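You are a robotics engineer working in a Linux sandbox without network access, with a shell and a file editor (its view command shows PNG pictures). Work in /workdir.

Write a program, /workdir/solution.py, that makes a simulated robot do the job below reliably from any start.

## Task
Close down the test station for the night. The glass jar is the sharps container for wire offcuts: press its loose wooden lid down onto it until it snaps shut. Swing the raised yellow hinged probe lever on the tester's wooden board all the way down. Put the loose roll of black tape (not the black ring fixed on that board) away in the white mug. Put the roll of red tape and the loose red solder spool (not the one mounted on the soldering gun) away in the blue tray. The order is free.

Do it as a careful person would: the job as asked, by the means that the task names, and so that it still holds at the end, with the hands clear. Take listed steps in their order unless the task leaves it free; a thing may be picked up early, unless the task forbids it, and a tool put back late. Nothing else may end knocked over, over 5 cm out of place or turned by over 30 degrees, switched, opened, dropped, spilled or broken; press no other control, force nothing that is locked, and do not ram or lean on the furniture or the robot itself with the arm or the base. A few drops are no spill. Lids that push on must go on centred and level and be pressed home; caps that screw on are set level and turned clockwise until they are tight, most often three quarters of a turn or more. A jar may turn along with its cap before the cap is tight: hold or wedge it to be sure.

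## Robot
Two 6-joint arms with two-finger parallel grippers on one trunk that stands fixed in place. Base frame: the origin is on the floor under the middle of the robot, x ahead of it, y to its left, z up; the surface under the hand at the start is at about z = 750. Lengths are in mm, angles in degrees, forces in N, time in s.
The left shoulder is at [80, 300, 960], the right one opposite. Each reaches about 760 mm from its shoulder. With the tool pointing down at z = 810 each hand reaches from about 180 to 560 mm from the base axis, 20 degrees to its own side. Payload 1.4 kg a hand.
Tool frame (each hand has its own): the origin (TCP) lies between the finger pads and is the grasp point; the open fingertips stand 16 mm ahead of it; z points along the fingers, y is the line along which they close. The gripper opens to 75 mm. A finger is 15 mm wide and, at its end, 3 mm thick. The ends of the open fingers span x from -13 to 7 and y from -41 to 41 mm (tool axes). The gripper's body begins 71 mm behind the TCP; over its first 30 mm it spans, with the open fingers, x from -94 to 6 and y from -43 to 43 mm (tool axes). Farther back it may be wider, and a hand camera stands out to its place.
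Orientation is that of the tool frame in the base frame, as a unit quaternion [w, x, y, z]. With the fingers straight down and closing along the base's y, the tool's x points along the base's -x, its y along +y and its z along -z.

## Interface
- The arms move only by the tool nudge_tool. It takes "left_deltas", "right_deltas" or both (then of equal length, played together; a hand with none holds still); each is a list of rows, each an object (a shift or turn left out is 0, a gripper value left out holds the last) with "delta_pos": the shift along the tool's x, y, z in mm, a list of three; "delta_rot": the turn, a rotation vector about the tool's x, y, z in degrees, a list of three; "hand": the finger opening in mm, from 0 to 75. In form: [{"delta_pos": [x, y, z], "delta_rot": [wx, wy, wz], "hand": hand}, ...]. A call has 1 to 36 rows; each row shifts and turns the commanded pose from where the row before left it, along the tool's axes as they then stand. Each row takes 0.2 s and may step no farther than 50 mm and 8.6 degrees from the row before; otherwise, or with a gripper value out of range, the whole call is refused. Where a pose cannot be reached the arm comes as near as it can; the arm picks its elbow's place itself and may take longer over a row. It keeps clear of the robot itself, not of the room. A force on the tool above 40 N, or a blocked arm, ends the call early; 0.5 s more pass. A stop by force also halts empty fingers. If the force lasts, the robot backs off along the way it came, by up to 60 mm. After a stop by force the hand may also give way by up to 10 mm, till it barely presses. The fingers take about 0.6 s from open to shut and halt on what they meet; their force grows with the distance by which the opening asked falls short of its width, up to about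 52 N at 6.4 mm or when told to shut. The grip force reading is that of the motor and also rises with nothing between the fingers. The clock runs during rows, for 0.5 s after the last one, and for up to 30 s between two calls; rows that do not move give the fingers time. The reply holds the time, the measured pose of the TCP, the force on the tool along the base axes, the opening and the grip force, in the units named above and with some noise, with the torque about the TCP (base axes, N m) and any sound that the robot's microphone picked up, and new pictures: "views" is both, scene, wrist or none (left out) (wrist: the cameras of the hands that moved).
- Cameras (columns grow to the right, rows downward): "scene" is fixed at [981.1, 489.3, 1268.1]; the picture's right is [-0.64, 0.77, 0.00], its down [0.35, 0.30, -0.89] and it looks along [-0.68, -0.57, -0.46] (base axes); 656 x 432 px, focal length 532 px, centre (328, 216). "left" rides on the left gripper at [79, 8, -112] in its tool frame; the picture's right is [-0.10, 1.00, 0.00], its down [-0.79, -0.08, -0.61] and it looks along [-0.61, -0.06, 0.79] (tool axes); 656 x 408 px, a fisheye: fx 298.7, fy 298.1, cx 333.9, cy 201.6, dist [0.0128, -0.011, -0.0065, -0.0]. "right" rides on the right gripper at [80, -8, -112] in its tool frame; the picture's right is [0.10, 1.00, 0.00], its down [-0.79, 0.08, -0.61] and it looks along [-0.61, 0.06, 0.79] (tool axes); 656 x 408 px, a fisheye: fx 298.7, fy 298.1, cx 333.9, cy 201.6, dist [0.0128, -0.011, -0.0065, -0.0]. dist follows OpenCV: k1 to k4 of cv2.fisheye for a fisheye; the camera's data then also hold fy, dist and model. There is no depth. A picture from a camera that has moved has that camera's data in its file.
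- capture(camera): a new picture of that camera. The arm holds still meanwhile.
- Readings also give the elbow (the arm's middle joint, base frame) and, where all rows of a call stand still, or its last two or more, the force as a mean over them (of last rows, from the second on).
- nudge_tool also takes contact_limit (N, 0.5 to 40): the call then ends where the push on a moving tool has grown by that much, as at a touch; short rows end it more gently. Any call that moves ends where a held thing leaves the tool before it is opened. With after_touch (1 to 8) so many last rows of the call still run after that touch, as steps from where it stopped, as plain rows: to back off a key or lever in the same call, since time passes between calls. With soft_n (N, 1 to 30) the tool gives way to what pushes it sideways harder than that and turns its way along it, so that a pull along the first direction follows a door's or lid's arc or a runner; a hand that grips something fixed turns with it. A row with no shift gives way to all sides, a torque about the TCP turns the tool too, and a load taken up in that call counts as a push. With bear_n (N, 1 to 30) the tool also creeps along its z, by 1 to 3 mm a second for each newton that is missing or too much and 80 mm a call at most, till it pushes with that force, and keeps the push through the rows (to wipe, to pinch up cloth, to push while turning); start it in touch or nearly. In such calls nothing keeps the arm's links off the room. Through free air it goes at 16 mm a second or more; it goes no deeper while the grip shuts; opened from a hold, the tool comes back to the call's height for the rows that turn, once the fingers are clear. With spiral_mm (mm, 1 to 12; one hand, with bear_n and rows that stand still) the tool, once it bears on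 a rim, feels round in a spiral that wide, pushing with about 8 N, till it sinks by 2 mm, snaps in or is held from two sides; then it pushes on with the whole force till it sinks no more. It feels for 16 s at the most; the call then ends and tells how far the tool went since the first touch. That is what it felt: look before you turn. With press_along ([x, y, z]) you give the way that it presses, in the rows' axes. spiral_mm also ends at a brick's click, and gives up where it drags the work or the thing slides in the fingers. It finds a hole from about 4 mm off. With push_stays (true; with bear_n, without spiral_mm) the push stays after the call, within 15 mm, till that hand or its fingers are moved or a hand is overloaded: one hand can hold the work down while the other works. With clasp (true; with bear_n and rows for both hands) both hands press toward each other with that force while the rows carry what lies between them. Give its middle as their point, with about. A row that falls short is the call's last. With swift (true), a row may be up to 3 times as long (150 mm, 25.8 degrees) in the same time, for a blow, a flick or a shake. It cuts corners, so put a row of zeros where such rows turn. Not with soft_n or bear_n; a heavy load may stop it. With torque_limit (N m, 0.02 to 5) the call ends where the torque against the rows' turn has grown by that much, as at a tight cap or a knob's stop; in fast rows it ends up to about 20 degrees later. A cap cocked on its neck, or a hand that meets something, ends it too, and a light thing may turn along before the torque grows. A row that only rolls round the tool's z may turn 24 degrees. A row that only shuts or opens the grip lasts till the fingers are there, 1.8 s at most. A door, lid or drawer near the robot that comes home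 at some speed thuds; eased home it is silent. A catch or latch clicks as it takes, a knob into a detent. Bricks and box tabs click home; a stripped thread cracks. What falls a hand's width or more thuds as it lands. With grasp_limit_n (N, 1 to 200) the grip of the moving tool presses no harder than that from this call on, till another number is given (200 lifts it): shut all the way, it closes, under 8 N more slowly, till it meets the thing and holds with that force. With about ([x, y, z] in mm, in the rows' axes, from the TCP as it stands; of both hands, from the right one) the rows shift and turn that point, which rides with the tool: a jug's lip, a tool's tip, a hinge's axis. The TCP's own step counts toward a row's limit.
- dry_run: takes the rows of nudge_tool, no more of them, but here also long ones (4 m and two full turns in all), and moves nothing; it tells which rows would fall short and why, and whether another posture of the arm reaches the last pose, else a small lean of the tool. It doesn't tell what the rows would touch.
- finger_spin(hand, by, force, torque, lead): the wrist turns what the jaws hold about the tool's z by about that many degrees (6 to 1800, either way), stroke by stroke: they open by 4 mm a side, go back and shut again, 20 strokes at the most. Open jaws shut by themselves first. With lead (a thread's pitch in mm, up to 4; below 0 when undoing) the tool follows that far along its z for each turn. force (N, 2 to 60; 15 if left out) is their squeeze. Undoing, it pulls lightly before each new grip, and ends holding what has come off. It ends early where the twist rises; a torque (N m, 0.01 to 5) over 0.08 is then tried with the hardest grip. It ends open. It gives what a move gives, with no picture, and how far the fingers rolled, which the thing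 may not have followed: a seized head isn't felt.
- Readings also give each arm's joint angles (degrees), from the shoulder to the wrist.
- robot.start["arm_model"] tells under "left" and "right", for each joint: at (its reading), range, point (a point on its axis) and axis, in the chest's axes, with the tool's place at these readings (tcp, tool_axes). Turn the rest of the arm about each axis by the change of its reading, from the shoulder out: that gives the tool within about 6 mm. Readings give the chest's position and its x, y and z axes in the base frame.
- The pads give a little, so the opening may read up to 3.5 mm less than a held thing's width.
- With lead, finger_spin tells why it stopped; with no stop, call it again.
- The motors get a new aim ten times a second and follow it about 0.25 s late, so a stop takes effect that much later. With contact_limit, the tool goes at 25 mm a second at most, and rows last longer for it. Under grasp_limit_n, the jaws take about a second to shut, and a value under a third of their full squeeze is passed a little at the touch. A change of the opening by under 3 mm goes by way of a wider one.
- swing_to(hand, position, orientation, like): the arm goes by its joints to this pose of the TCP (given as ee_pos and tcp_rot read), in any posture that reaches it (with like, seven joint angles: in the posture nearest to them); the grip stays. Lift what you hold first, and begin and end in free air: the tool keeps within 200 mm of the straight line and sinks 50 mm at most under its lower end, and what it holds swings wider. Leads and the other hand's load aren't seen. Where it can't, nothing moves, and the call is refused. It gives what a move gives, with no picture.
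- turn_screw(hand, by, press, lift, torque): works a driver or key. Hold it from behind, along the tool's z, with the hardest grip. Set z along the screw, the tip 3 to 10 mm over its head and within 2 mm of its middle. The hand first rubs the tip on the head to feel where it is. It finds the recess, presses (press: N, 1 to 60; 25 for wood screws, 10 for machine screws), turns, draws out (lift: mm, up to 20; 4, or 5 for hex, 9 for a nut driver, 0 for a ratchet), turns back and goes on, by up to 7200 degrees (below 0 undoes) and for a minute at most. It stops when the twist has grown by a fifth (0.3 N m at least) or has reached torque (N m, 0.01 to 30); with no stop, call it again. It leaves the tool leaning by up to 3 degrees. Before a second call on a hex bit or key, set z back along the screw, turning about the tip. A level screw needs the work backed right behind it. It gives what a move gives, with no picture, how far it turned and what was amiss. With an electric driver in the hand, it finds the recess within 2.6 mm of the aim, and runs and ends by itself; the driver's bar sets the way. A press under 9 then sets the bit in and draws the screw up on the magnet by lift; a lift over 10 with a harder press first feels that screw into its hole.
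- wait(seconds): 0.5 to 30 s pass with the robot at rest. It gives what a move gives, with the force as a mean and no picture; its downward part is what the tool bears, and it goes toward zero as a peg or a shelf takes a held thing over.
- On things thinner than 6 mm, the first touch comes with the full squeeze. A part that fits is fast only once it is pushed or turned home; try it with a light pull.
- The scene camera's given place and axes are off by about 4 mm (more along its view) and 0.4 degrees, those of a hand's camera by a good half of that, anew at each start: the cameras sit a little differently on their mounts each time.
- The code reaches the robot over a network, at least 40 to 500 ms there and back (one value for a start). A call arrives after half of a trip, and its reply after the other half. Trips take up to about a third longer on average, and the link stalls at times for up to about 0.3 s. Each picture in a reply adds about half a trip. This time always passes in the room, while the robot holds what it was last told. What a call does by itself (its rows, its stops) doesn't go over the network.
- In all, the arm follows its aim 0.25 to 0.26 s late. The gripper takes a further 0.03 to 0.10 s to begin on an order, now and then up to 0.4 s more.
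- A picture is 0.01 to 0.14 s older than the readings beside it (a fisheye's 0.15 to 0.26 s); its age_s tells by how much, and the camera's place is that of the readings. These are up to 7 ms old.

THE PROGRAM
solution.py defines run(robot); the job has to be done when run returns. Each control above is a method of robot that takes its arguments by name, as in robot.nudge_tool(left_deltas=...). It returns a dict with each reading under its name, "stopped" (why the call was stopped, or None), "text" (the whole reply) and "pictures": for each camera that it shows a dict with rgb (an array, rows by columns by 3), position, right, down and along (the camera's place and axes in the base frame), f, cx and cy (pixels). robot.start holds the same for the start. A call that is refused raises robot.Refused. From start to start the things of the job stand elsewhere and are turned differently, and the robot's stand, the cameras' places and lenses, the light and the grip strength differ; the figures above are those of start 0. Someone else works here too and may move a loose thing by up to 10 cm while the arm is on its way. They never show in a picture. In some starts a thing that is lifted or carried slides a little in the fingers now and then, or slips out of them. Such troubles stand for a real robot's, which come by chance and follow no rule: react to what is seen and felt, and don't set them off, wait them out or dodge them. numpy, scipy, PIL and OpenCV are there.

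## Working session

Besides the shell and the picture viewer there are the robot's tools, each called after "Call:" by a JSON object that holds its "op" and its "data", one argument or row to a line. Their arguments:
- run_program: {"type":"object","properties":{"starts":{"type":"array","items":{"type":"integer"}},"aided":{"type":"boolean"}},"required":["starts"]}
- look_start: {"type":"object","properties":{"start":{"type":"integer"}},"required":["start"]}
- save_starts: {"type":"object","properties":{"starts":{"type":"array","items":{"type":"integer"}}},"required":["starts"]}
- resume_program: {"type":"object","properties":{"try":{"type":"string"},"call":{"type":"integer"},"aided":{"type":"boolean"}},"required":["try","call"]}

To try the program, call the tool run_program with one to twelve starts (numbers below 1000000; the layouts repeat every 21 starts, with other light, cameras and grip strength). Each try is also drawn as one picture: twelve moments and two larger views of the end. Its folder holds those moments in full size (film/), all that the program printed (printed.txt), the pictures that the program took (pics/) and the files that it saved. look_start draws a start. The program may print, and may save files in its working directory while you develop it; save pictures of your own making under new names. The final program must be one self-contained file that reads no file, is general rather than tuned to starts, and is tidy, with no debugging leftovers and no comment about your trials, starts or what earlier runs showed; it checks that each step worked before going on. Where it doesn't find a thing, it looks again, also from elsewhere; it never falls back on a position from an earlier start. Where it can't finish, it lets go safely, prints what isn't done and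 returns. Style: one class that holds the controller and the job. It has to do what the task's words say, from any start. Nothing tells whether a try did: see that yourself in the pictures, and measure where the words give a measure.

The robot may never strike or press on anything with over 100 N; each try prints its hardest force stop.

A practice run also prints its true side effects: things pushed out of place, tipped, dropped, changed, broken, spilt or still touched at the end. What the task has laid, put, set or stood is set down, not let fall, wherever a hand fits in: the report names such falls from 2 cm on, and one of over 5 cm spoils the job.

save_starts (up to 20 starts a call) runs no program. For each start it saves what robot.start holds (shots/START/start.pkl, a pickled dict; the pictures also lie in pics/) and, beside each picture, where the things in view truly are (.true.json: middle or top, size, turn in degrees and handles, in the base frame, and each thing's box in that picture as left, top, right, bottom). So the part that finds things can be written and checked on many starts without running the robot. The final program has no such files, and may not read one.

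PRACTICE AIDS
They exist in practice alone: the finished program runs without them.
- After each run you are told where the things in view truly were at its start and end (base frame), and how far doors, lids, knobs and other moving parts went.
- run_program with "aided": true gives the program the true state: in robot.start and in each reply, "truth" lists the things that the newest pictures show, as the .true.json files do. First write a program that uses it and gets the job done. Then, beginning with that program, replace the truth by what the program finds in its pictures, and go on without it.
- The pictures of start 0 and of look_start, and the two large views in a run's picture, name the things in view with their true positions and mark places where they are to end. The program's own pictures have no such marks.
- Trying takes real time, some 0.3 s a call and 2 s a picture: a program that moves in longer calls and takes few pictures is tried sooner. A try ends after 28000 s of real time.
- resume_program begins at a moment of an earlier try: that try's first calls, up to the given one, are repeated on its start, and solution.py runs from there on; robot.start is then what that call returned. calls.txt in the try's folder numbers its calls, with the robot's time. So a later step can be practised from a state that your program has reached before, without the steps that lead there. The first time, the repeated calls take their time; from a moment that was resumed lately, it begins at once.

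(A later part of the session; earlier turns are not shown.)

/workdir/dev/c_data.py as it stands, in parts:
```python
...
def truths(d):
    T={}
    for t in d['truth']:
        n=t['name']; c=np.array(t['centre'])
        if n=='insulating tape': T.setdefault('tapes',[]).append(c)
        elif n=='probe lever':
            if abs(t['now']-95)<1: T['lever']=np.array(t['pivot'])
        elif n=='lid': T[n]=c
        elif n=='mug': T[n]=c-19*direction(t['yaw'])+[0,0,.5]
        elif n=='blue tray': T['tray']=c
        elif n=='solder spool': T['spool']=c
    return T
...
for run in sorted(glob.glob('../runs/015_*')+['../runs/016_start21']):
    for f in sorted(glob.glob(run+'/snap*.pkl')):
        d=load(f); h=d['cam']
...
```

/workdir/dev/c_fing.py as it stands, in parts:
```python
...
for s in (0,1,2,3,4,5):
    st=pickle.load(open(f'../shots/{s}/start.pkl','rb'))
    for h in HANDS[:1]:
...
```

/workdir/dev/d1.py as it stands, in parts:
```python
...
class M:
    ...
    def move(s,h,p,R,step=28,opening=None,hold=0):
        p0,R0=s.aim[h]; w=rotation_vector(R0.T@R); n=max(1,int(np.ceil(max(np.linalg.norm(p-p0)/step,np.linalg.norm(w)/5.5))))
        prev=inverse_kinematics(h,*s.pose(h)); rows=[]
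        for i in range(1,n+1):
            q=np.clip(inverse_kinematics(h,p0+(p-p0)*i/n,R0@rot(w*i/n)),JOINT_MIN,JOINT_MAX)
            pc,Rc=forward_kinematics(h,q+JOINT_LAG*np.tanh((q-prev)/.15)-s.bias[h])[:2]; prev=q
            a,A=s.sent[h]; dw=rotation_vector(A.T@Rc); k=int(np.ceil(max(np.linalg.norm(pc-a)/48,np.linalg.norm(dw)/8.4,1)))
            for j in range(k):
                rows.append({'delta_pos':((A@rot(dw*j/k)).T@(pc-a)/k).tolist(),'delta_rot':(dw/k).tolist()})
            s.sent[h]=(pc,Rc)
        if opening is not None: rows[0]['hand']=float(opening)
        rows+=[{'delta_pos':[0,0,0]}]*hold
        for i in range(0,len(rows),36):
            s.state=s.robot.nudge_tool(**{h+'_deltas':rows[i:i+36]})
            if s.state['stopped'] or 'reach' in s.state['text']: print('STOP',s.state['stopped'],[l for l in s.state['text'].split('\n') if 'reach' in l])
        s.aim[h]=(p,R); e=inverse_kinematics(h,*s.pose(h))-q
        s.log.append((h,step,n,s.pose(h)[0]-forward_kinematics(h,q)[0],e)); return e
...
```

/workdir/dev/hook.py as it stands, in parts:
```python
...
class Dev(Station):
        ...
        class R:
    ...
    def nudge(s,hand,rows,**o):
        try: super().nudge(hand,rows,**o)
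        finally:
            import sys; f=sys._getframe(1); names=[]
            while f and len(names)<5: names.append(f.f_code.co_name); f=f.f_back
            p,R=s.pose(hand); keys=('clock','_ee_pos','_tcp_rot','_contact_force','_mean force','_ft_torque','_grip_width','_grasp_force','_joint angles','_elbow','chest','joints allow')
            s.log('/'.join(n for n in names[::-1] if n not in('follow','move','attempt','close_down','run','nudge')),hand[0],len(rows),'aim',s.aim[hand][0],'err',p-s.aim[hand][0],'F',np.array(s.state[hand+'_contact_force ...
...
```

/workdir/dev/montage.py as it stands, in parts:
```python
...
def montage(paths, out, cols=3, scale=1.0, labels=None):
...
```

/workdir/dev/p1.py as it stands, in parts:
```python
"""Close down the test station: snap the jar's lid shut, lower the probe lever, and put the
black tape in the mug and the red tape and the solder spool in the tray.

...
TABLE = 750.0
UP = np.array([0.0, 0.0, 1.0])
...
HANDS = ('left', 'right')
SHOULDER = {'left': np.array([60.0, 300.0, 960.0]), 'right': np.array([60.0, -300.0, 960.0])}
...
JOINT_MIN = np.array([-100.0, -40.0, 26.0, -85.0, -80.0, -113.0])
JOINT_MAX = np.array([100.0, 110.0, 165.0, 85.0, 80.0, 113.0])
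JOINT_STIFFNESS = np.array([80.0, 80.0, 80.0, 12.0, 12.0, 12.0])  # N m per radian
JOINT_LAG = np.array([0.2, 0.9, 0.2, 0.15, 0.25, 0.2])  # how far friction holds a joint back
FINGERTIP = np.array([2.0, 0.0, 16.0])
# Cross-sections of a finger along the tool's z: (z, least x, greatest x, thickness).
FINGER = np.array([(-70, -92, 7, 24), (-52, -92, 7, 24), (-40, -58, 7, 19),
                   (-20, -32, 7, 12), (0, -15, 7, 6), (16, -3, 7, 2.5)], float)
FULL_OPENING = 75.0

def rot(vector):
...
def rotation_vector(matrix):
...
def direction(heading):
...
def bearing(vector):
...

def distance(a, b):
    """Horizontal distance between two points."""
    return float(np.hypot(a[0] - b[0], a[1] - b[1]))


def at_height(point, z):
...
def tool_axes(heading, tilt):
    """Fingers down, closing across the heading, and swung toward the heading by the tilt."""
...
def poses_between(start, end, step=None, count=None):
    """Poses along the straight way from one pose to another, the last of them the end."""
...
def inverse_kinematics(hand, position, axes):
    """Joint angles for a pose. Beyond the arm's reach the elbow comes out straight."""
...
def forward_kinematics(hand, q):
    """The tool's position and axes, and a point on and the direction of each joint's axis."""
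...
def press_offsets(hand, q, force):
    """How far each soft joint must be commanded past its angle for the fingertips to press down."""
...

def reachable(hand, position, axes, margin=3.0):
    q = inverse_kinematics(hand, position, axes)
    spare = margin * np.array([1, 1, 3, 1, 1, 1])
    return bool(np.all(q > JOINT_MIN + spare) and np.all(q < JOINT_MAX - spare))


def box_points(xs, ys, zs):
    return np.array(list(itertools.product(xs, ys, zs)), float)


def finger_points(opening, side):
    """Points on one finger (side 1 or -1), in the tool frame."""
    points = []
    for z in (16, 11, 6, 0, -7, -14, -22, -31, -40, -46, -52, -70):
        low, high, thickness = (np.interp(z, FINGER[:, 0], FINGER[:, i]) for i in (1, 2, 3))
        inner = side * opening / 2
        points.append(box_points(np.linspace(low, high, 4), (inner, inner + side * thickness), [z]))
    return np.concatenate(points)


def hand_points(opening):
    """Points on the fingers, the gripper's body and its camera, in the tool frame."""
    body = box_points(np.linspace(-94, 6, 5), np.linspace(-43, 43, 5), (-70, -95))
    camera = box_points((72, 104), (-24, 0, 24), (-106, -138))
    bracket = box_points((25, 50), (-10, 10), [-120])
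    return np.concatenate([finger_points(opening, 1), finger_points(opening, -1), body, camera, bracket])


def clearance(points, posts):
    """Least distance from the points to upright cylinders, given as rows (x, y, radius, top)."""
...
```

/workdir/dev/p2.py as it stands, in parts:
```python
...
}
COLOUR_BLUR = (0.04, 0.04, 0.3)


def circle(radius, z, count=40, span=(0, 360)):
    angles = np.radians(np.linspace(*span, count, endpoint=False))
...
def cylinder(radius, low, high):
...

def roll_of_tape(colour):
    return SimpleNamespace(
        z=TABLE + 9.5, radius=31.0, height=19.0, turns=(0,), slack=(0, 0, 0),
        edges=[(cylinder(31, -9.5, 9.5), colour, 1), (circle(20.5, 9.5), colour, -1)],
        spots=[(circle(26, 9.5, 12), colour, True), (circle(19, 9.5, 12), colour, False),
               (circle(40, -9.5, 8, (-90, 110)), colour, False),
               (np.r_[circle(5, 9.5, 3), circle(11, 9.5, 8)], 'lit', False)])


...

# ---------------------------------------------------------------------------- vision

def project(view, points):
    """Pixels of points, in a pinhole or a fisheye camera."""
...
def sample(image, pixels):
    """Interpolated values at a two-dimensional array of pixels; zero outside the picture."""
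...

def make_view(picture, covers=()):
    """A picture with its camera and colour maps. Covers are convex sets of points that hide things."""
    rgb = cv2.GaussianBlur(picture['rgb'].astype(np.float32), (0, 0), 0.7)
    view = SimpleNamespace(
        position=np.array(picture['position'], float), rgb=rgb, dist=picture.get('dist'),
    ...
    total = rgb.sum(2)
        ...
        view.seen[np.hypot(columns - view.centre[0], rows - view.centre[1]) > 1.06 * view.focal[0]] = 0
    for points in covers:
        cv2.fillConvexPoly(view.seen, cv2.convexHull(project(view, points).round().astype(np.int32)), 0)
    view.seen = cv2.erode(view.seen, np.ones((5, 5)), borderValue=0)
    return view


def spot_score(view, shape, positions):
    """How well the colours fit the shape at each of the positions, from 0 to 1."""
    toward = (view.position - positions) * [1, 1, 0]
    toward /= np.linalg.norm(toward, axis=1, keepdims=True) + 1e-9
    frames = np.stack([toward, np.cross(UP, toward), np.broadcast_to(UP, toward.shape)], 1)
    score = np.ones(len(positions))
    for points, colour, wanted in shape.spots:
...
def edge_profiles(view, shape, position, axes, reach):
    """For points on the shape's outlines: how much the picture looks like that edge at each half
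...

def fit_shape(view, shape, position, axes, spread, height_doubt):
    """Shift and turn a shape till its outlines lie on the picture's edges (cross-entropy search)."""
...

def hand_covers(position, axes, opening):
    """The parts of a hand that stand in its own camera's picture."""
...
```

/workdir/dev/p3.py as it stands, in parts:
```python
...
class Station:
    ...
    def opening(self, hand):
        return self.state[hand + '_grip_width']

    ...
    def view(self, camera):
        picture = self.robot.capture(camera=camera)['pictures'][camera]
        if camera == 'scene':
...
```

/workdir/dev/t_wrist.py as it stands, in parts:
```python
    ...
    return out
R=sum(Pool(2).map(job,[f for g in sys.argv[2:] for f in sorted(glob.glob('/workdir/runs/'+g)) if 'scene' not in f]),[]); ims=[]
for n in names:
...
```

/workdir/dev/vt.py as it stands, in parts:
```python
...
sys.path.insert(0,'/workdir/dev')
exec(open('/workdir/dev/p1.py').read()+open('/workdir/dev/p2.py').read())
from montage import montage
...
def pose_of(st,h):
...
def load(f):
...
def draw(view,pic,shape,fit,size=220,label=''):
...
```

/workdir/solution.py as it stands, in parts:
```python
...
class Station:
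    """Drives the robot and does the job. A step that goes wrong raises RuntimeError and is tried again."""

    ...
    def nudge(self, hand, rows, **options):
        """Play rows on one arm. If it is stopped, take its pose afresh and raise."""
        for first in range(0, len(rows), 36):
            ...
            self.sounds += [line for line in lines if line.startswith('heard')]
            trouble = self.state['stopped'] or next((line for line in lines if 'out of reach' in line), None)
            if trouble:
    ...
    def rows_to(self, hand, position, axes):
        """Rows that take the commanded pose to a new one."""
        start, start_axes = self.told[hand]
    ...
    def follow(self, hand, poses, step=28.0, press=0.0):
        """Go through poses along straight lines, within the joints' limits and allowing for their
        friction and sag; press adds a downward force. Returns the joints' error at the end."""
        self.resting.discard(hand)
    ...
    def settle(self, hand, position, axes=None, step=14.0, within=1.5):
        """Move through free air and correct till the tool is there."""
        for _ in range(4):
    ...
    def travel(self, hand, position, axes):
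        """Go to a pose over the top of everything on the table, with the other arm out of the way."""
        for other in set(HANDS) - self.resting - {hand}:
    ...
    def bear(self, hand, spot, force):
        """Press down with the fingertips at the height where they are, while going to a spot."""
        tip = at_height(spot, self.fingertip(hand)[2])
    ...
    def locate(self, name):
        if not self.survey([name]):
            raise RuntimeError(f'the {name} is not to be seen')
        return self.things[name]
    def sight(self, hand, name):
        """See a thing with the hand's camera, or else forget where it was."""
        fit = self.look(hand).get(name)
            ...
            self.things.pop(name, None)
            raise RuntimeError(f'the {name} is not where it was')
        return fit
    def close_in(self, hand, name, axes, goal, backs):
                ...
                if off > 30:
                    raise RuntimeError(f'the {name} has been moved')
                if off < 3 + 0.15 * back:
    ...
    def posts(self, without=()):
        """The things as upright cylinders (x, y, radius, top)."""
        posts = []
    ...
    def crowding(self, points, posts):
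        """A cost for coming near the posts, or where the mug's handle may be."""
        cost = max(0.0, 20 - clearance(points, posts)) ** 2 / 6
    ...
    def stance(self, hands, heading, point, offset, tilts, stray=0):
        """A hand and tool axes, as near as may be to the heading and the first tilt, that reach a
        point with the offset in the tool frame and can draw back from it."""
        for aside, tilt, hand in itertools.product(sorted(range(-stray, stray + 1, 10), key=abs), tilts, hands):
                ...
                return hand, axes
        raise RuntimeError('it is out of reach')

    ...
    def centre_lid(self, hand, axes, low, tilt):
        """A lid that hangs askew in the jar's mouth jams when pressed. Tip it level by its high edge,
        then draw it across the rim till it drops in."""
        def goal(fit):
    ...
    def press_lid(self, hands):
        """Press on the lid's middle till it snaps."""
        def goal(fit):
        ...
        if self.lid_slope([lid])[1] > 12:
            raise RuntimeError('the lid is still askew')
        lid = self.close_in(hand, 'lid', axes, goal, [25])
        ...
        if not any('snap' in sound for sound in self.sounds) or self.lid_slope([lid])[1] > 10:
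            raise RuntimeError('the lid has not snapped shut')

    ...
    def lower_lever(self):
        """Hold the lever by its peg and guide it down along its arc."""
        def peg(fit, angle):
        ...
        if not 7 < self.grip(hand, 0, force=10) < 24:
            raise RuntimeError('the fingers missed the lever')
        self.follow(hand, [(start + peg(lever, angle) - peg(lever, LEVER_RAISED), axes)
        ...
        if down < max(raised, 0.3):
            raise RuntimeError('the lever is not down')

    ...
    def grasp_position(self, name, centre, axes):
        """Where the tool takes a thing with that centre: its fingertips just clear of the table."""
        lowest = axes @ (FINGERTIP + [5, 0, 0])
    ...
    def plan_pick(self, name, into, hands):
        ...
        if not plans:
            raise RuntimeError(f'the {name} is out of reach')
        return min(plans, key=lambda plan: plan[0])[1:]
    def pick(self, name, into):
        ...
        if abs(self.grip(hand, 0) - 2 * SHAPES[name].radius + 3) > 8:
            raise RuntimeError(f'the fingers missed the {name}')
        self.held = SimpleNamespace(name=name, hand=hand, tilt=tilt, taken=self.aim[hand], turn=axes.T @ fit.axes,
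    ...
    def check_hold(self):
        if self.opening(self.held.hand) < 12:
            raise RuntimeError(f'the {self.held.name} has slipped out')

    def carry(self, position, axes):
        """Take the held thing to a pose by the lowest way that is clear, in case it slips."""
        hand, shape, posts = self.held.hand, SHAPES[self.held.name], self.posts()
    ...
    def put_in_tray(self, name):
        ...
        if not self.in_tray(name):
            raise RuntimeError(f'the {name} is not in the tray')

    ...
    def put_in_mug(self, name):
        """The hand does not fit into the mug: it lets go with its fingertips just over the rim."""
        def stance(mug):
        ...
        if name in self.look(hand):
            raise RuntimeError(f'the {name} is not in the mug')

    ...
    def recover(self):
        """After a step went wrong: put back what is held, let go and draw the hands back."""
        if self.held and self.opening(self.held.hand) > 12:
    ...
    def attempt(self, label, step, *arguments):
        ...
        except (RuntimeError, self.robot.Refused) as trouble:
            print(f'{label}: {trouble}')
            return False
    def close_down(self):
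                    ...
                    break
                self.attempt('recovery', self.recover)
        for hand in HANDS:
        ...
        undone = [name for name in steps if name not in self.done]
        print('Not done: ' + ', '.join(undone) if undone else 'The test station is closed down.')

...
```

View /workdir/dev/z.png

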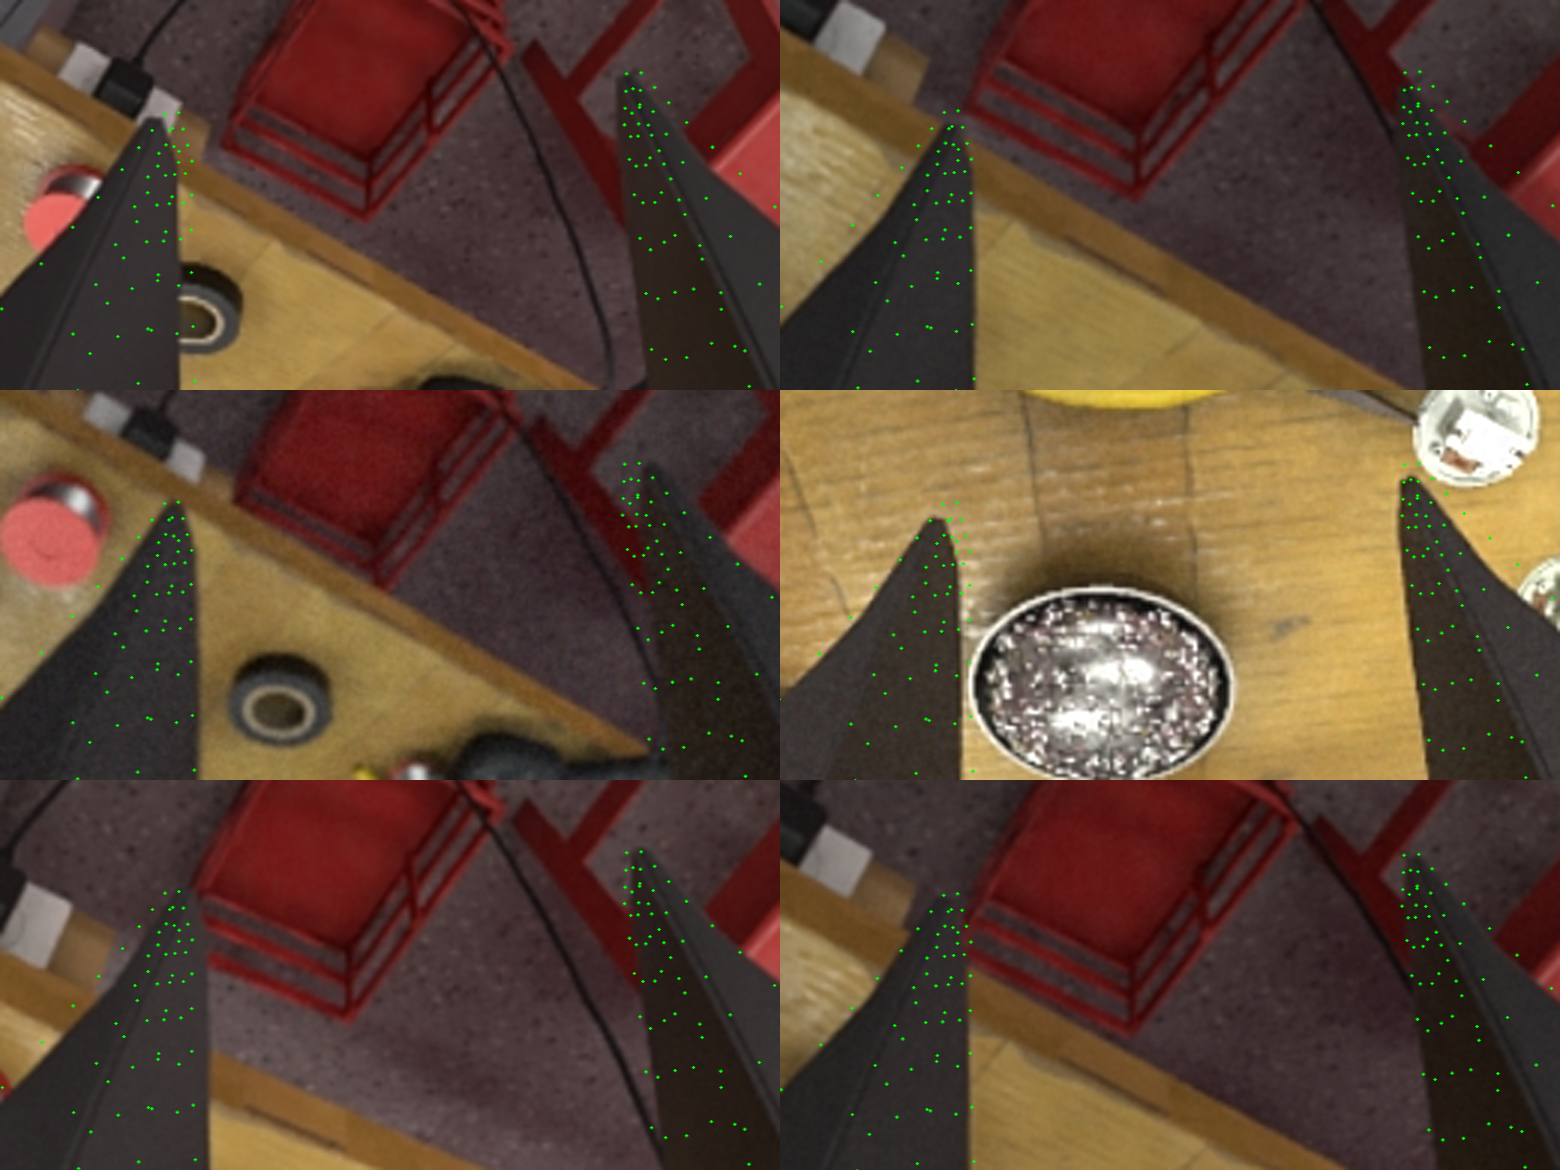

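```bash
cd /workdir/dev; mkdir -p v1; cp p1.py p2.py p3.py hook.py v1/; python3 - <<'E'
s=open('p2.py').read()
a=s.index("def fit_shape("); b=s.index("def hand_covers(")
s=s[:a]+'''def fit_shape(view, shape, position, axes, doubt):
    """Shift and turn a shape till its outlines lie on the picture's edges (cross-entropy search).
    The doubt tells how far off it may be along and about the base axes."""
    rng = np.random.default_rng(0)
    doubt = np.maximum(doubt, 1e-3)
    moved, covariance, reach = np.zeros(6), np.diag(doubt ** 2), 40
    for _ in range(10):
        profiles, seen, slopes = edge_profiles(view, shape, position, axes, reach)
        steps = rng.multivariate_normal(np.zeros(6), covariance, 900, check_valid='ignore')
        moves = steps @ slopes.T
        blur = np.median(moves.std(0))
        profiles = gaussian_filter1d(profiles, max(0.5 * blur, 0.7), axis=1)
        bins = np.clip(np.rint(2 * (moves + reach)), 0, 4 * reach).astype(int)
        merit = profiles[np.arange(len(slopes)), bins].mean(1)
        merit *= 1 - 0.008 * np.square((moved + steps) / doubt).sum(1)
        best = steps[np.argsort(merit)[-40:]]
        step, covariance = best.mean(0), 1.8 * np.cov(best.T)
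        position, axes, moved = position + step[:3], rot(step[3:]) @ axes, moved + step
        reach = int(np.clip(3 * blur + 3, 4, 40))
    profiles, seen, _ = edge_profiles(view, shape, position, axes, 1)
    return SimpleNamespace(position=position, axes=axes, seen=seen.mean(),
                           score=profiles.max(1).sum() / max(seen.sum(), 0.45 * len(seen)))


def find_shape(view, shape, centre, radius, height_doubt):
    """Fits of a shape at the likeliest places within a radius of the centre, best first.
    Places seen at a grazing angle are left out."""
    steps = np.arange(-radius, radius + 1, 6.0)
    places = box_points(centre[0] + steps, centre[1] + steps, [shape.z])
    steep = np.linalg.norm(places[:, :2] - view.position[:2], axis=1) < 2.6 * (view.position[2] - TABLE)
    places = places[steep & (np.linalg.norm(places[:, :2] - centre[:2], axis=1) <= radius)]
    if len(places) == 0:
        return []
    scores = spot_score(view, shape, places)
    spread, lean = max(shape.radius / 5, height_doubt), 0.3 * height_doubt
    doubt = np.array([spread, spread, height_doubt, *np.hypot(shape.slack, (lean, lean, 0))])
    floor, fits = max(0.12, 0.4 * scores.max()), []
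    while scores.max() > floor and len(fits) < 4:
        place = places[scores.argmax()]
        scores[np.linalg.norm(places - place, axis=1) < max(shape.radius, 40)] = 0
        fit = max((fit_shape(view, shape, place, rot([0, 0, turn]), doubt) for turn in shape.turns),
                  key=lambda fit: fit.score)
        fit.score *= np.sqrt(spot_score(view, shape, fit.position[None])[0]) * min(1, fit.seen / 0.55)
        fits.append(fit)
    return sorted(fits, key=lambda fit: -fit.score)


'''+s[b:]
open('p2.py','w').write(s)
E
cat > c_fing2.py <<'E'
from vt import *
V=[]
for s in range(0,78):
    st=pickle.load(open(f'../shots/{s}/start.pkl','rb'))
    for h in HANDS: V.append((f'{s}{h[0]}',make_view(st['pictures'][h]),*pose_of(st,h),st[h+'_grip_width']))
Z=np.array([16,13,6,-4,-20.]); 
def shape(par,w):
    lo,th,hi=par[:5],par[5:10],np.r_[par[10],7,7,7,7]
    return SimpleNamespace(edges=[(np.concatenate([box_points((l,h),(s*w/2,s*(w/2+t)),[z]) for z,l,t,h in zip(Z,lo,th,hi)]),'black',1) for s in (1,-1)])
par=np.r_[np.interp(Z,FINGER[:,0],FINGER[:,1]),np.interp(Z,FINGER[:,0],FINGER[:,3])-[.5,.5,.8,1,1.5],5.5]
def sc(v,sh,p,R):
    pr,seen,_=edge_profiles(v,sh,p,R,1); return pr[:,2].mean()
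for it in range(4):
    F=[fit_shape(v,shape(par,w),p,R,np.r_[2.5,2.5,2.5,0,0,0]) for _,v,p,R,w in V]
    S=np.array([(f.position-p)@R for f,(_,v,p,R,w) in zip(F,V)]); sco=np.array([f.score for f in F]); good=sco>np.percentile(sco,60)
    m=S[good].mean(0); print(it,'score pct',np.percentile(sco,[10,50,60,90]).round(2).tolist(),'mean',m.round(2).tolist(),'sd',S[good].std(0).round(2).tolist(),par.round(1).tolist(),flush=True)
    G=[(v,f.position-R@m*0.7,R,w) for g,f,(_,v,p,R,w) in zip(good,F,V) if g][::2]
    tot=lambda par:np.mean([sc(v,shape(par,w),p,R) for v,p,R,w in G])
    best=tot(par)
    for step in (1,.4):
        for i in range(11):
            for d in (step,-step):
                q=par.copy(); q[i]+=d*(2 if i<5 else 1); t=tot(q)
                if t>best: best,par=t,q; break
np.save('fing.npy',par)
ims=[draw(v,{'rgb':v.rgb.astype(np.uint8)},shape(par,w),f,330,f'{n} {f.score:.2f}')[90:240] for f,(n,v,p,R,w) in list(zip(F,V))[:16]]
montage(ims,'z.png',4)
for f,s,(n,*_) in list(zip(F,S,V))[:16]: print(n,round(f.score,2),s,end='; ')
E
OMP_NUM_THREADS=1 timeout 570 python3 c_fing2.py
```

```text
0 score pct [0.28, 0.39, 0.45, 0.52] mean [-1.01, -0.13, -0.17] sd [1.66, 1.38, 2.45] [-3.0, -5.2, -10.5, -18.4, -32.0, 2.0, 2.7, 3.9, 6.2, 10.5, 5.5]
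1 score pct [0.29, 0.4, 0.46, 0.52] mean [-0.21, -0.15, -0.28] sd [1.62, 1.36, 2.15] [-0.2, -7.2, -10.5, -18.4, -31.2, 2.6, 1.7, 2.9, 5.8, 9.1, 5.9]
2 score pct [0.29, 0.4, 0.47, 0.53] mean [0.07, -0.19, -0.2] sd [1.55, 1.31, 2.23] [1.0, -7.2, -10.5, -21.2, -29.2, 3.0, 1.7, 2.9, 4.8, 9.1, 4.9]
3 score pct [0.28, 0.4, 0.47, 0.53] mean [0.37, -0.16, -0.37] sd [1.58, 1.33, 2.25] [0.2, -7.2, -10.5, -21.2, -30.0, 3.0, 1.3, 2.9, 4.8, 8.7, 4.9]
0l 0.31 [ 2.  -1.8 -2.1]; 0r 0.54 [-0.7  0.9  0.2]; 1l 0.34 [-2.  -0.9  1. ]; 1r 0.35 [-0.3 -0.7  0.2]; 2l 0.34 [ 3.   2.1 -3.4]; 2r 0.54 [-0.2 -0.7  1.8]; 3l 0.57 [ 1.1 -1.2 -4.3]; 3r 0.4 [ 1.8 -1.9 -0.2]; 4l 0.26 [0.5 1.8 2.4]; 4r 0.51 [-0.9 -1.1 -3.8]; 5l 0.27 [ 2.3  0.  -2.5]; 5r 0.53 [-3.1 -1.9  1.5]; 6l 0.29 [ 2.1  0.5 -0.9]; 6r 0.54 [ 1.6 -3.  -0.3]; 7l 0.35 [-0.9  0.9  1.2]; 7r 0.48 [ 2.2  1.8 -2.3]; 
```

View /workdir/dev/z.png

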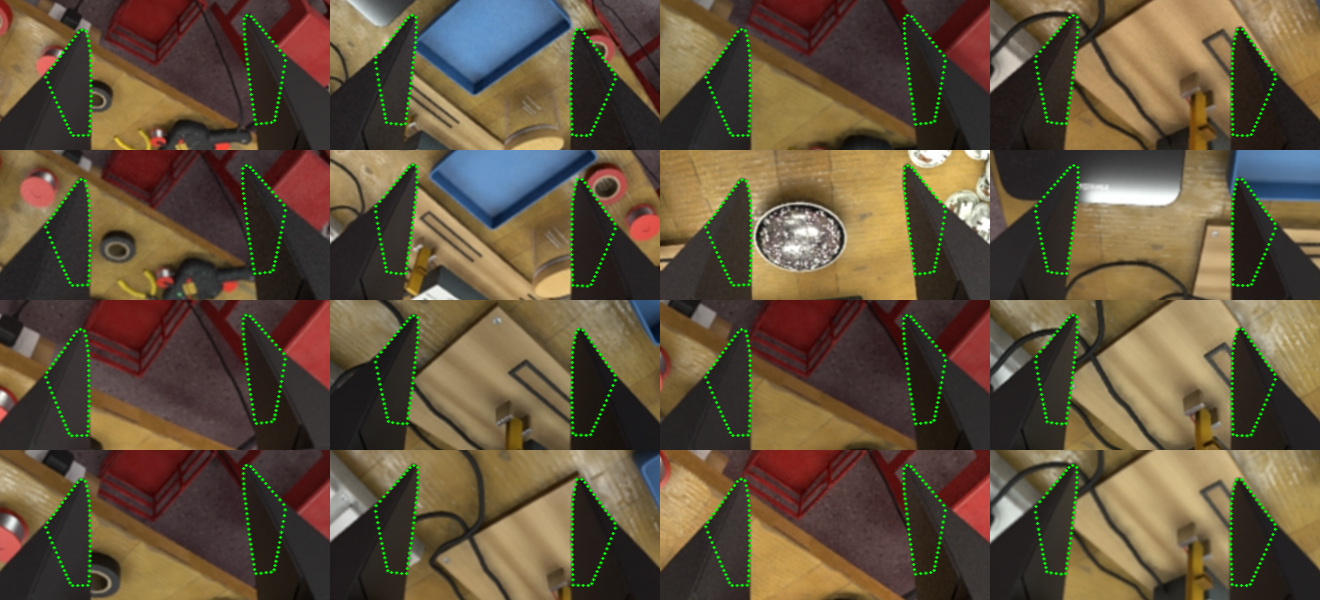

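```bash
cd /workdir/dev; python3 - <<'E'
s=open('p1.py').read()
a=s.index("FINGER = np.array("); b=s.index("FULL_OPENING")
s=s[:a]+'''FINGER = np.array([(-70, -92, 7, 24), (-52, -92, 7, 24), (-40, -58, 7, 19), (-30, -44, 7, 14), (-20, -30.5, 7, 8.8),
                   (-12, -25.5, 7, 6.9), (-4, -20, 7, 5), (4, -13, 7, 3.7), (12, -6, 7, 2.5), (16, -0.5, 5, 2.7)])
'''+s[b:]
a=s.index("def reachable("); b=s.index("def box_points(")
s=s[:a]+s[b:]
a=s.index("def finger_points("); b=s.index("def hand_points(")
s=s[:a]+'''def finger_points(opening, side, sections=FINGER):
    """Points on one finger (side 1 or -1), in the tool frame."""
    return np.concatenate([box_points(np.linspace(low, high, 4), side * (opening / 2 + np.array([0, thickness])), [z])
                           for z, low, high, thickness in sections])


'''+s[b:]
open('p1.py','w').write(s)

s=open('p2.py').read()
a=s.index("def roll_of_tape("); b=s.index("# ---------------------------------------------------------------------------- vision")
s=s[:a]+'''def make_shape(z, radius, height, edges, spots, turns=(0,), slack=(0, 0, 0), **more):
    """A thing about its own origin, which rests at z above the table. Edges are convex outlines with a
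    colour inside (1) or outside (-1) of them; spots have or lack a colour, and their x points to the
    camera. A search starts from each of the turns and may rotate about the base axes by about the slack."""
    return SimpleNamespace(z=TABLE + z, radius=radius, height=height, edges=edges, spots=spots,
                           turns=turns, slack=np.array(slack, float), **more)


def tape_shape(colour):
    return make_shape(
        9.5, 31.0, 19.0, weight=0.4,
        edges=[(cylinder(31, -9.5, 9.5), colour, 1), (circle(20.5, 9.5), colour, -1)],
        spots=[(circle(26, 9.5, 12), colour, True), (circle(19, 9.5, 12), colour, False),
               (circle(40, -9.5, 8, (-90, 110)), colour, False),
               (np.r_[circle(5, 9.5, 3), circle(11, 9.5, 8)], 'lit', False)])


def lever_shape(angle):
    """The lever about its hinge: y is the hinge's axis, and the lever swings down toward x."""
    swing = rot([0, -angle, 0])
    return make_shape(
        28.0, 30.0, 120.0, turns=range(0, 360, 45), slack=(0, 0, 20), angle=angle,
        edges=[(box_points((2, 81), (-9.6, 9.6), (-3, 3)) @ swing.T, 'yellow', 1),
               ((cylinder(5.2, 4, 26) + [LEVER_LENGTH, 0, 0]) @ swing.T, 'black', 1)],
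        spots=[(box_points([0], [0], range(15, 80, 10)), 'yellow', True),
               (box_points([0], (-24, 24), (15, 35, 55)), 'yellow', False)])


def fingers_shape(opening):
    ends = FINGER[FINGER[:, 0] >= -20]
    return SimpleNamespace(edges=[(finger_points(opening, side, ends), 'black', 1) for side in (1, -1)])


SHAPES = {
    'red tape': tape_shape('red'),
    'black tape': tape_shape('black'),
    'spool': make_shape(
        14.0, 27.0, 28.0, weight=1.8,
        edges=[(cylinder(27, 12, 14), 'red', 1), (cylinder(27, -14, 14), 'red', 1)],
        spots=[(circle(9, 14, 6), 'red', True), (circle(19, 14, 10), 'red', True),
               (circle(38, 14, 8, (70, 320)), 'red', False)]),
    'mug': make_shape(
        47.5, 39.0, 95.0,
        edges=[(cylinder(38.7, -44, 47), 'white', 1), (circle(38.7, 47), 'white', 1)],
        spots=[(box_points([0], (-28, 0, 28), (-25, 0, 25, 45)), 'white', True),
               (box_points([0], (-50, 50), (-30, 0, 30)), 'white', False)]),
    'lid': make_shape(
        91.0, 46.0, 122.0, slack=(12, 12, 0),
        edges=[(circle(44, 12), 'pale wood', 1), (np.r_[cylinder(45, -2.5, 10.5), circle(43, 12.5)], 'wood', 1)],
        spots=[(np.r_[circle(14, 12, 4), circle(30, 12, 10)], 'pale wood', True),
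               (circle(66, 12, 10, (50, 339)), 'pale wood', False)]),
    'tray': make_shape(
        15.0, 115.0, 30.0, turns=range(0, 180, 30), slack=(0, 0, 12),
        edges=[(np.r_[box_points((-94, 94), (-64, 64), [15]), box_points((-90, 90), (-60, 60), [-15])], 'blue', 1)],
        spots=[(np.r_[circle(30, 0, 6), circle(58, 0, 14)], 'blue', True), (circle(125, 0, 12), 'blue', False)]),
    'lever': lever_shape(LEVER_RAISED),
}
TRAY_RIM = np.r_[box_points(np.linspace(-93, 93, 19), (-63, 63), [0]),
                 box_points((-93, 93), np.linspace(-53, 53, 11), [0])]

'''+s[b:]
s=s.replace("COLOUR_BLUR = (0.04, 0.04, 0.3)\n","""COLOUR_BLUR = (0.04, 0.04, 0.3)
LEVER_RAISED, LEVER_LENGTH = 95, 78.0  # the lever's angle when up, and from its hinge to its peg
TRAY_FLOOR = 3.5
""")
s=s.replace('''def make_view(picture, covers=()):
    """A picture with its camera and colour maps. Covers are convex sets of points that hide things."""''','''def make_view(picture):
    """A picture with its camera, a map of each colour and a map of where it shows the scene."""''')
s=s.replace('''    for points in covers:
        cv2.fillConvexPoly(view.seen, cv2.convexHull(project(view, points).round().astype(np.int32)), 0)
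    view.seen = cv2.erode(view.seen, np.ones((5, 5)), borderValue=0)
    return view
''','''    return view


def cover(view, points):
    """Mark the part of a picture that a convex body hides."""
    hull = cv2.convexHull(project(view, points).round().astype(np.int32))
    cv2.fillConvexPoly(view.seen, hull, 0)
    cv2.polylines(view.seen, [hull], True, 0, 5)
''')
s=s[:s.index("def hand_covers(")].rstrip()+"\n"
open('p2.py','w').write(s)
E
cat > p3.py <<'E'

# ---------------------------------------------------------------------------- the job

WORK_AREA = np.array([450.0, 0.0, TABLE]), 420.0  # middle and radius of the table within reach
# Where a hand goes to look over the table: x, y toward its own side, z, heading inward, tilt.
LOOKOUTS = ((350, 190, 1040, 15, 16), (330, 90, 990, 25, 0), (480, 170, 1000, 20, 28), (330, 330, 1010, -10, 10))
REST = np.array([300.0, 330.0, 980.0])
TRAVEL_HEIGHT = 925.0
SURE, LIKELY = 0.44, 0.33  # least score of a new find, and of a thing seen again where it was
GRASP_POINT = np.array([-0.5, 0.0, 7.0])  # in the tool frame: on the axis of a held roll or spool
HOOK_OVERHANG = 2.0
ATTEMPTS = 4
# The Kalman filter's state: the errors of each arm's joint readings, the error of the scene
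# camera's direction, and the position of each thing.
PART = {'left': slice(0, 6), 'right': slice(6, 12), 'scene': slice(12, 15),
        **{name: slice(15 + 3 * i, 18 + 3 * i) for i, name in enumerate(SHAPES)}}


class Station:
    """Drives the robot and does the job. A step that goes wrong raises RuntimeError and is tried again."""

    def __init__(self, robot):
        self.robot = robot
        self.state = robot.start
        self.estimate = np.zeros(15 + 3 * len(SHAPES))
        self.covariance = np.diag(np.square([1.0, 1.2, 1.2, 1.6, 1.6, 2.0] * 2 + [0.6] * 3 + [0] * 3 * len(SHAPES)))
        self.mounts = {hand: [] for hand in HANDS}  # how far each hand's camera was seen to sit off
        self.aim = {hand: self.pose(hand) for hand in HANDS}  # where each tool is meant to be
        self.told = dict(self.aim)  # the pose that its motors were given for that
        self.sag = {hand: np.zeros(6) for hand in HANDS}
        self.resting = set()
        self.sounds = []
        self.shapes = dict(SHAPES)
        self.things = {}  # the position and axes of each thing whose place is known
        self.held = None
        self.done = set()

    # ------------------------------------------------------------------ moving

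    def reading(self, hand):
        w, x, y, z = self.state[hand + '_tcp_rot']
        return np.array(self.state[hand + '_ee_pos'], float), Rotation.from_quat([x, y, z, w]).as_matrix()

    def joints(self, hand):
        """The true joint angles, as far as the readings' errors are known."""
        return inverse_kinematics(hand, *self.reading(hand)) + self.estimate[PART[hand]]

    def pose(self, hand):
        return forward_kinematics(hand, self.joints(hand))[:2]

    def opening(self, hand):
        return self.state[hand + '_grip_width']

    def reachable(self, hand, position, axes):
        q = inverse_kinematics(hand, position, axes) - self.estimate[PART[hand]]
        return bool(np.all(q > JOINT_MIN + JOINT_SPARE) and np.all(q < JOINT_MAX - JOINT_SPARE))

    def nudge(self, hand, rows, **options):
        """Play rows on one arm. If it is stopped, take its pose afresh and raise."""
        for first in range(0, len(rows), 36):
            self.state = self.robot.nudge_tool(**{hand + '_deltas': rows[first:first + 36]}, **options)
            lines = self.state['text'].splitlines()
            self.sounds += [line for line in lines if line.startswith('heard')]
            trouble = self.state['stopped'] or next((line for line in lines if 'out of reach' in line), None)
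            if trouble:
                self.aim[hand], self.told[hand] = self.pose(hand), self.reading(hand)
                raise RuntimeError(trouble)

    def rows_to(self, hand, position, axes):
        """Rows that take the commanded pose to a new one."""
        start, start_axes = self.told[hand]
        shift, turn = position - start, rotation_vector(start_axes.T @ axes)
        count = int(max(np.linalg.norm(shift) / 48, np.linalg.norm(turn) / 8.4)) + 1
        self.told[hand] = position, axes
        return [{'delta_pos': (shift @ start_axes @ rot(turn * i / count) / count).tolist(),
                 'delta_rot': (turn / count).tolist()} for i in range(count)]

    def follow(self, hand, poses, step=28.0, press=0.0):
        """Go through poses along straight lines, within the joints' limits and allowing for their
        friction, sag and load; press adds a downward force. Returns the joints' error at the end."""
        self.resting.discard(hand)
        error, last, rows = self.estimate[PART[hand]], self.joints(hand), []
        if self.held and self.held.hand == hand:
            press -= SHAPES[self.held.name].weight
        for pose in poses:
            for position, axes in poses_between(self.aim[hand], pose, step):
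                q = np.clip(inverse_kinematics(hand, position, axes), JOINT_MIN + error, JOINT_MAX + error)
                lead = JOINT_LAG * np.tanh((q - last) / 0.15) + press_offsets(hand, q, press)
                rows += self.rows_to(hand, *forward_kinematics(hand, q + lead - error - self.sag[hand])[:2])
                last = q
            self.aim[hand] = pose
        self.nudge(hand, rows)
        return self.joints(hand) - last

    def move(self, hand, position, axes=None, **options):
        return self.follow(hand, [(position, self.aim[hand][1] if axes is None else axes)], **options)

    def settle(self, hand, position, axes=None, step=14.0, within=2.0):
        """Move through free air and correct till the tool is there."""
        for _ in range(4):
            error = self.move(hand, position, axes, step=step)
            miss = np.linalg.norm((self.pose(hand)[0] - position) * [1, 1, 0.6])
            if miss > 14:
                raise RuntimeError('something is in the way')
            self.sag[hand] += 0.6 * np.clip(error, -1.5, 1.5)
            if miss < within:
                break

    def travel(self, hand, position, axes):
        """Go to a pose over the top of everything on the table, with the other arm out of the way."""
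        for other in set(HANDS) - {hand}:
            self.rest(other)
        self.cross(hand, position, axes)

    def cross(self, hand, position, axes):
        start, start_axes = self.aim[hand]
        self.follow(hand, [(at_height(start, max(start[2], TRAVEL_HEIGHT)), start_axes),
                           (at_height(position, max(position[2], TRAVEL_HEIGHT)), axes), (position, axes)])

    def rest(self, hand):
        if hand not in self.resting:
            self.cross(hand, REST * [1, np.sign(SHOULDER[hand][1]), 1], tool_axes(0, 10))
            self.resting.add(hand)

    def grip(self, hand, opening, force=200):
        self.nudge(hand, [{'hand': float(opening)}], grasp_limit_n=force)
        return self.opening(hand)

    def fingertip(self, hand):
        position, axes = self.pose(hand)
        return position + axes @ FINGERTIP

    def bear(self, hand, spot, force):
        """Press down with the fingertips at the height where they are, while going to a spot."""
        tip = at_height(spot, self.fingertip(hand)[2])
        self.move(hand, tip - self.aim[hand][1] @ FINGERTIP, step=2.0, press=force)

    # ------------------------------------------------------------------ seeing

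    def view(self, camera):
        """A new picture, with its camera put where it truly is and what the hand hides marked."""
        view = make_view(self.robot.capture(camera=camera)['pictures'][camera])
        view.camera, view.estimate = camera, self.estimate.copy()
        if camera == 'scene':
            view.axes = view.axes @ rot(self.estimate[PART[camera]]).T
            view.pivots, view.hinges = view.position, np.eye(3)
            return view
        read_position, read_axes = self.reading(camera)
        position, axes, view.pivots, view.hinges = forward_kinematics(camera, self.joints(camera))
        view.position = position + axes @ read_axes.T @ (view.position - read_position)
        view.axes = view.axes @ read_axes @ axes.T
        opening, mounts = self.opening(camera), self.mounts[camera]
        if opening > 70 and not self.held:
            fingers = fit_shape(view, fingers_shape(opening), position, axes, [2.5, 2.5, 2.5, 0, 0, 0])
            mounts.append((*(fingers.position - position) @ axes, fingers.score ** 6))
        if mounts:
            view.position = view.position - axes @ np.average(mounts, 0, np.array(mounts)[:, 3] + 1e-9)[:3]
        body = box_points((-94, 6), (-60, 0, 60), (-68, -110))
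        for points in (finger_points(opening, 1), finger_points(opening, -1), body):
            cover(view, position + points @ axes.T)
        if self.held and self.held.hand == camera:
            self.see_held(view, position, axes)
        return view

    def see_held(self, view, position, axes):
        """See how the held thing now lies in the fingers, and mark what it hides."""
        held, shape = self.held, SHAPES[self.held.name]
        fit = fit_shape(view, shape, position + axes @ held.offset, axes @ held.turn, [3, 3, 4, 6, 6, 6])
        if fit.score > LIKELY:
            held.offset, held.turn = (fit.position - position) @ axes, axes.T @ fit.axes
        cover(view, position + self.load_points() @ axes.T)

    def slopes(self, view, name, point):
        """How the gap between a point seen and the named thing changes with the filter's state."""
        slopes = np.zeros((3, len(self.estimate)))
        slopes[:, PART[view.camera]] = np.radians(np.cross(view.hinges, point - view.pivots)).T
        slopes[:, PART[name]] = -np.eye(3)
        return slopes

    def track(self, view, name, shape):
        """Fit a shape where its thing is expected."""
        thing = self.things[name]
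        slopes = self.slopes(view, name, thing.position)
        doubt = np.minimum(2 + np.sqrt(np.diag(slopes @ self.covariance @ slopes.T)), 14)
        lean = 0.25 * doubt[2]
        axes = thing.axes if name == 'lid' else rot([0, 0, bearing(thing.axes[:, 0])])
        return fit_shape(view, shape, thing.position, axes, np.r_[doubt, np.hypot(shape.slack / 4, (lean, lean, 0))])

    def spot(self, view, name):
        """The best fit of a thing in a picture, where it was or where it may have got to, or None."""
        shape, fits, area = self.shapes[name], [], WORK_AREA
        if name in self.things:
            area = self.things[name].position, 125.0
            if sample(view.seen, project(view, area[0] + circle(shape.radius, 0, 12))[None]).any():
                fits = [fit for fit in [self.track(view, name, shape)] if fit.score > LIKELY]
        if name != 'lever' or name not in self.things:
            height_doubt = 0.0 if view.camera == 'scene' else 5.0 if len(self.mounts[view.camera]) > 1 else 10.0
            fits += [fit for fit in find_shape(view, shape, *area, height_doubt) if fit.score > SURE]
        return max(fits, key=lambda fit: fit.score, default=None)

    def surprise(self, view, name, fit):
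        """For a fit: its squared distance from the estimate in standard deviations, and the filter's
        estimate and covariance once it is taken in."""
        ray, slopes = fit.position - view.position, self.slopes(view, name, fit.position)
        gap = fit.position - view.estimate[PART[name]] + slopes @ (self.estimate - view.estimate)
        across = 0.7 + np.linalg.norm(ray) / 300
        noise = (across ** 2 * np.eye(3) + 0.03 ** 2 * np.outer(ray, ray)) / max(fit.seen, 0.2) ** 2
        weight = np.linalg.inv(slopes @ self.covariance @ slopes.T + noise)
        gain = self.covariance @ slopes.T @ weight
        return gap @ weight @ gap, self.estimate - gain @ gap, self.covariance - gain @ slopes @ self.covariance

    def place(self, name, position, axes, doubt):
        """Start afresh with where a thing is."""
        part = PART[name]
        self.things[name] = SimpleNamespace(position=position, axes=axes)
        self.estimate[part] = position
        self.covariance[part], self.covariance[:, part] = 0, 0
        self.covariance[part, part] = np.diag(np.square(doubt))

    def take_in(self, view, name, fit):
        """Bring the filter up to date with a fit. A thing that is not where it was has been moved:
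        it rests on the table or in the tray or, failing that, on something else."""
        for height_doubt in (3.5 if name == 'lid' else 1.0, 40.0):
            if name in self.things and self.surprise(view, name, fit)[0] < 16:
                break
            floor = TRAY_FLOOR if name in ('red tape', 'spool', 'black tape') and self.over_tray(fit.position) else 0
            self.place(name, at_height(fit.position, SHAPES[name].z + floor), fit.axes, (100, 100, height_doubt))
        _, self.estimate, self.covariance = self.surprise(view, name, fit)
        self.things[name].axes = fit.axes
        for known, thing in self.things.items():
            thing.position = self.estimate[PART[known]].copy()

    def look(self, camera):
        """Take a picture and bring the things up to date; returns the fits of those seen in it."""
        if camera in HANDS:
            self.covariance[PART[camera], PART[camera]] += 0.1 ** 2 * np.eye(6)
        view = self.view(camera)
        fits = {name: self.spot(view, name) for name in SHAPES if not (self.held and name == self.held.name)}
        fits = {name: fit for name, fit in fits.items() if fit}
        seen = {name: fit for name, fit in fits.items()
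                if not any(other.score > fit.score and np.linalg.norm(other.position - fit.position) < 30
                           for rival, other in fits.items() if 'tray' not in (name, rival))}
        for name in sorted(seen, key=lambda name: self.surprise(view, name, seen[name])[0]):
            self.take_in(view, name, seen[name])
        return seen

    def look_out(self, hand, x, y, z, heading, tilt):
        side = np.sign(SHOULDER[hand][1])
        self.grip(hand, FULL_OPENING)
        self.travel(hand, np.array([x, side * y, z], float), tool_axes(-side * heading, tilt))
        return self.look(hand)

    def locate(self, name):
        """Look from one place after another till a thing is found."""
        for lookout, hand in itertools.product(LOOKOUTS, HANDS):
            if name not in self.things:
                self.look_out(hand, *lookout)
            if name not in self.things and hand == 'right':
                self.rest(hand)
                self.look('scene')
        if name not in self.things:
            raise RuntimeError(f'the {name} is not to be seen')
        return self.things[name]

    def sight(self, hand, name):
        """See a thing with the hand's camera, or else forget where it was."""
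        if name not in self.look(hand):
            self.things.pop(name, None)
            raise RuntimeError(f'the {name} is not where it was')
        return self.things[name]

    def close_in(self, hand, name, axes, goal, back):
        """Come up along the fingers' line to a distance back from where goal() wants the tool, and
        look again from there. Raises if the thing has been moved meanwhile."""
        for _ in range(3):
            expected = goal()
            self.settle(hand, expected - back * axes[:, 2], axes)
            self.sight(hand, name)
            off = np.linalg.norm(goal() - expected)
            if off > 25:
                raise RuntimeError(f'the {name} has been moved')
            if off < 5:
                break

    # ------------------------------------------------------------------ keeping clear

    def posts(self, without=()):
        """The things as upright cylinders (x, y, radius, top)."""
        posts = []
        for name, thing in self.things.items():
            shape = self.shapes[name]
            if name in without:
                continue
            if name == 'tray':
                posts += [(x, y, 2.0, TABLE + shape.height) for x, y, _ in thing.position + TRAY_RIM @ thing.axes.T]
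            elif name == 'lever':
                points = (self.lever_point(shape.angle, along, 10) for along in range(0, 81, 20))
                posts += [(x, y, 20.0, z + 18) for x, y, z in points]
            elif name == 'lid':
                posts.append((*thing.position[:2], shape.radius, TABLE + (101 if name in self.done else shape.height)))
            else:
                posts.append((*thing.position[:2], shape.radius, thing.position[2] + shape.height / 2))
        return np.array(posts).reshape(-1, 4)

    def crowding(self, points, posts):
        """A cost for coming near the posts, or where the mug's handle may be."""
        room = clearance(points, posts)
        cost = max(0.0, 20 - room) ** 2 / 6 if room > -1 else np.inf
        if 'mug' in self.things:
            handle = np.array([[*self.things['mug'].position[:2], 77.0, TABLE + 85]])
            cost += 0.4 * max(0.0, 10 - clearance(points, handle))
        return cost

    def stance(self, hands, heading, point, offset, tilts, stray=0):
        """A hand and tool axes, as near as may be to the heading and the first tilt, that reach a
        point with the offset in the tool frame and can draw back from it."""
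        for aside, tilt, hand in itertools.product(sorted(range(-stray, stray + 1, 10), key=abs), tilts, hands):
            axes = tool_axes(heading + aside, tilt)
            position = point - axes @ offset
            if all(self.reachable(hand, position + shift, axes) for shift in (12 * UP, -60 * axes[:, 2])):
                return hand, axes
        raise RuntimeError('it is out of reach')

    @staticmethod
    def nearest_hands(point):
        return sorted(HANDS, key=lambda hand: distance(point, SHOULDER[hand]))

    # ------------------------------------------------------------------ the lid

    def snapped(self):
        return any('snap' in sound for sound in self.sounds)

    def close_lid(self):
        self.locate('lid')
        for hand in HANDS:
            self.rest(hand)
        normal = self.things['lid'].axes[:, 2]
        self.look('scene')
        lid = self.things['lid']
        normal = normal + lid.axes[:, 2]
        hands = self.nearest_hands(lid.position)
        if slope(normal) > 7:
            hands = [self.centre_lid(hands, normal)]
        self.press_lid(hands)

    def centre_lid(self, hands, normal):
        """A lid that hangs askew in the jar's mouth jams when pressed. Tip it level by its high edge,
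        then draw it across the rim till it drops in. Returns the hand that did it."""
        def goal():
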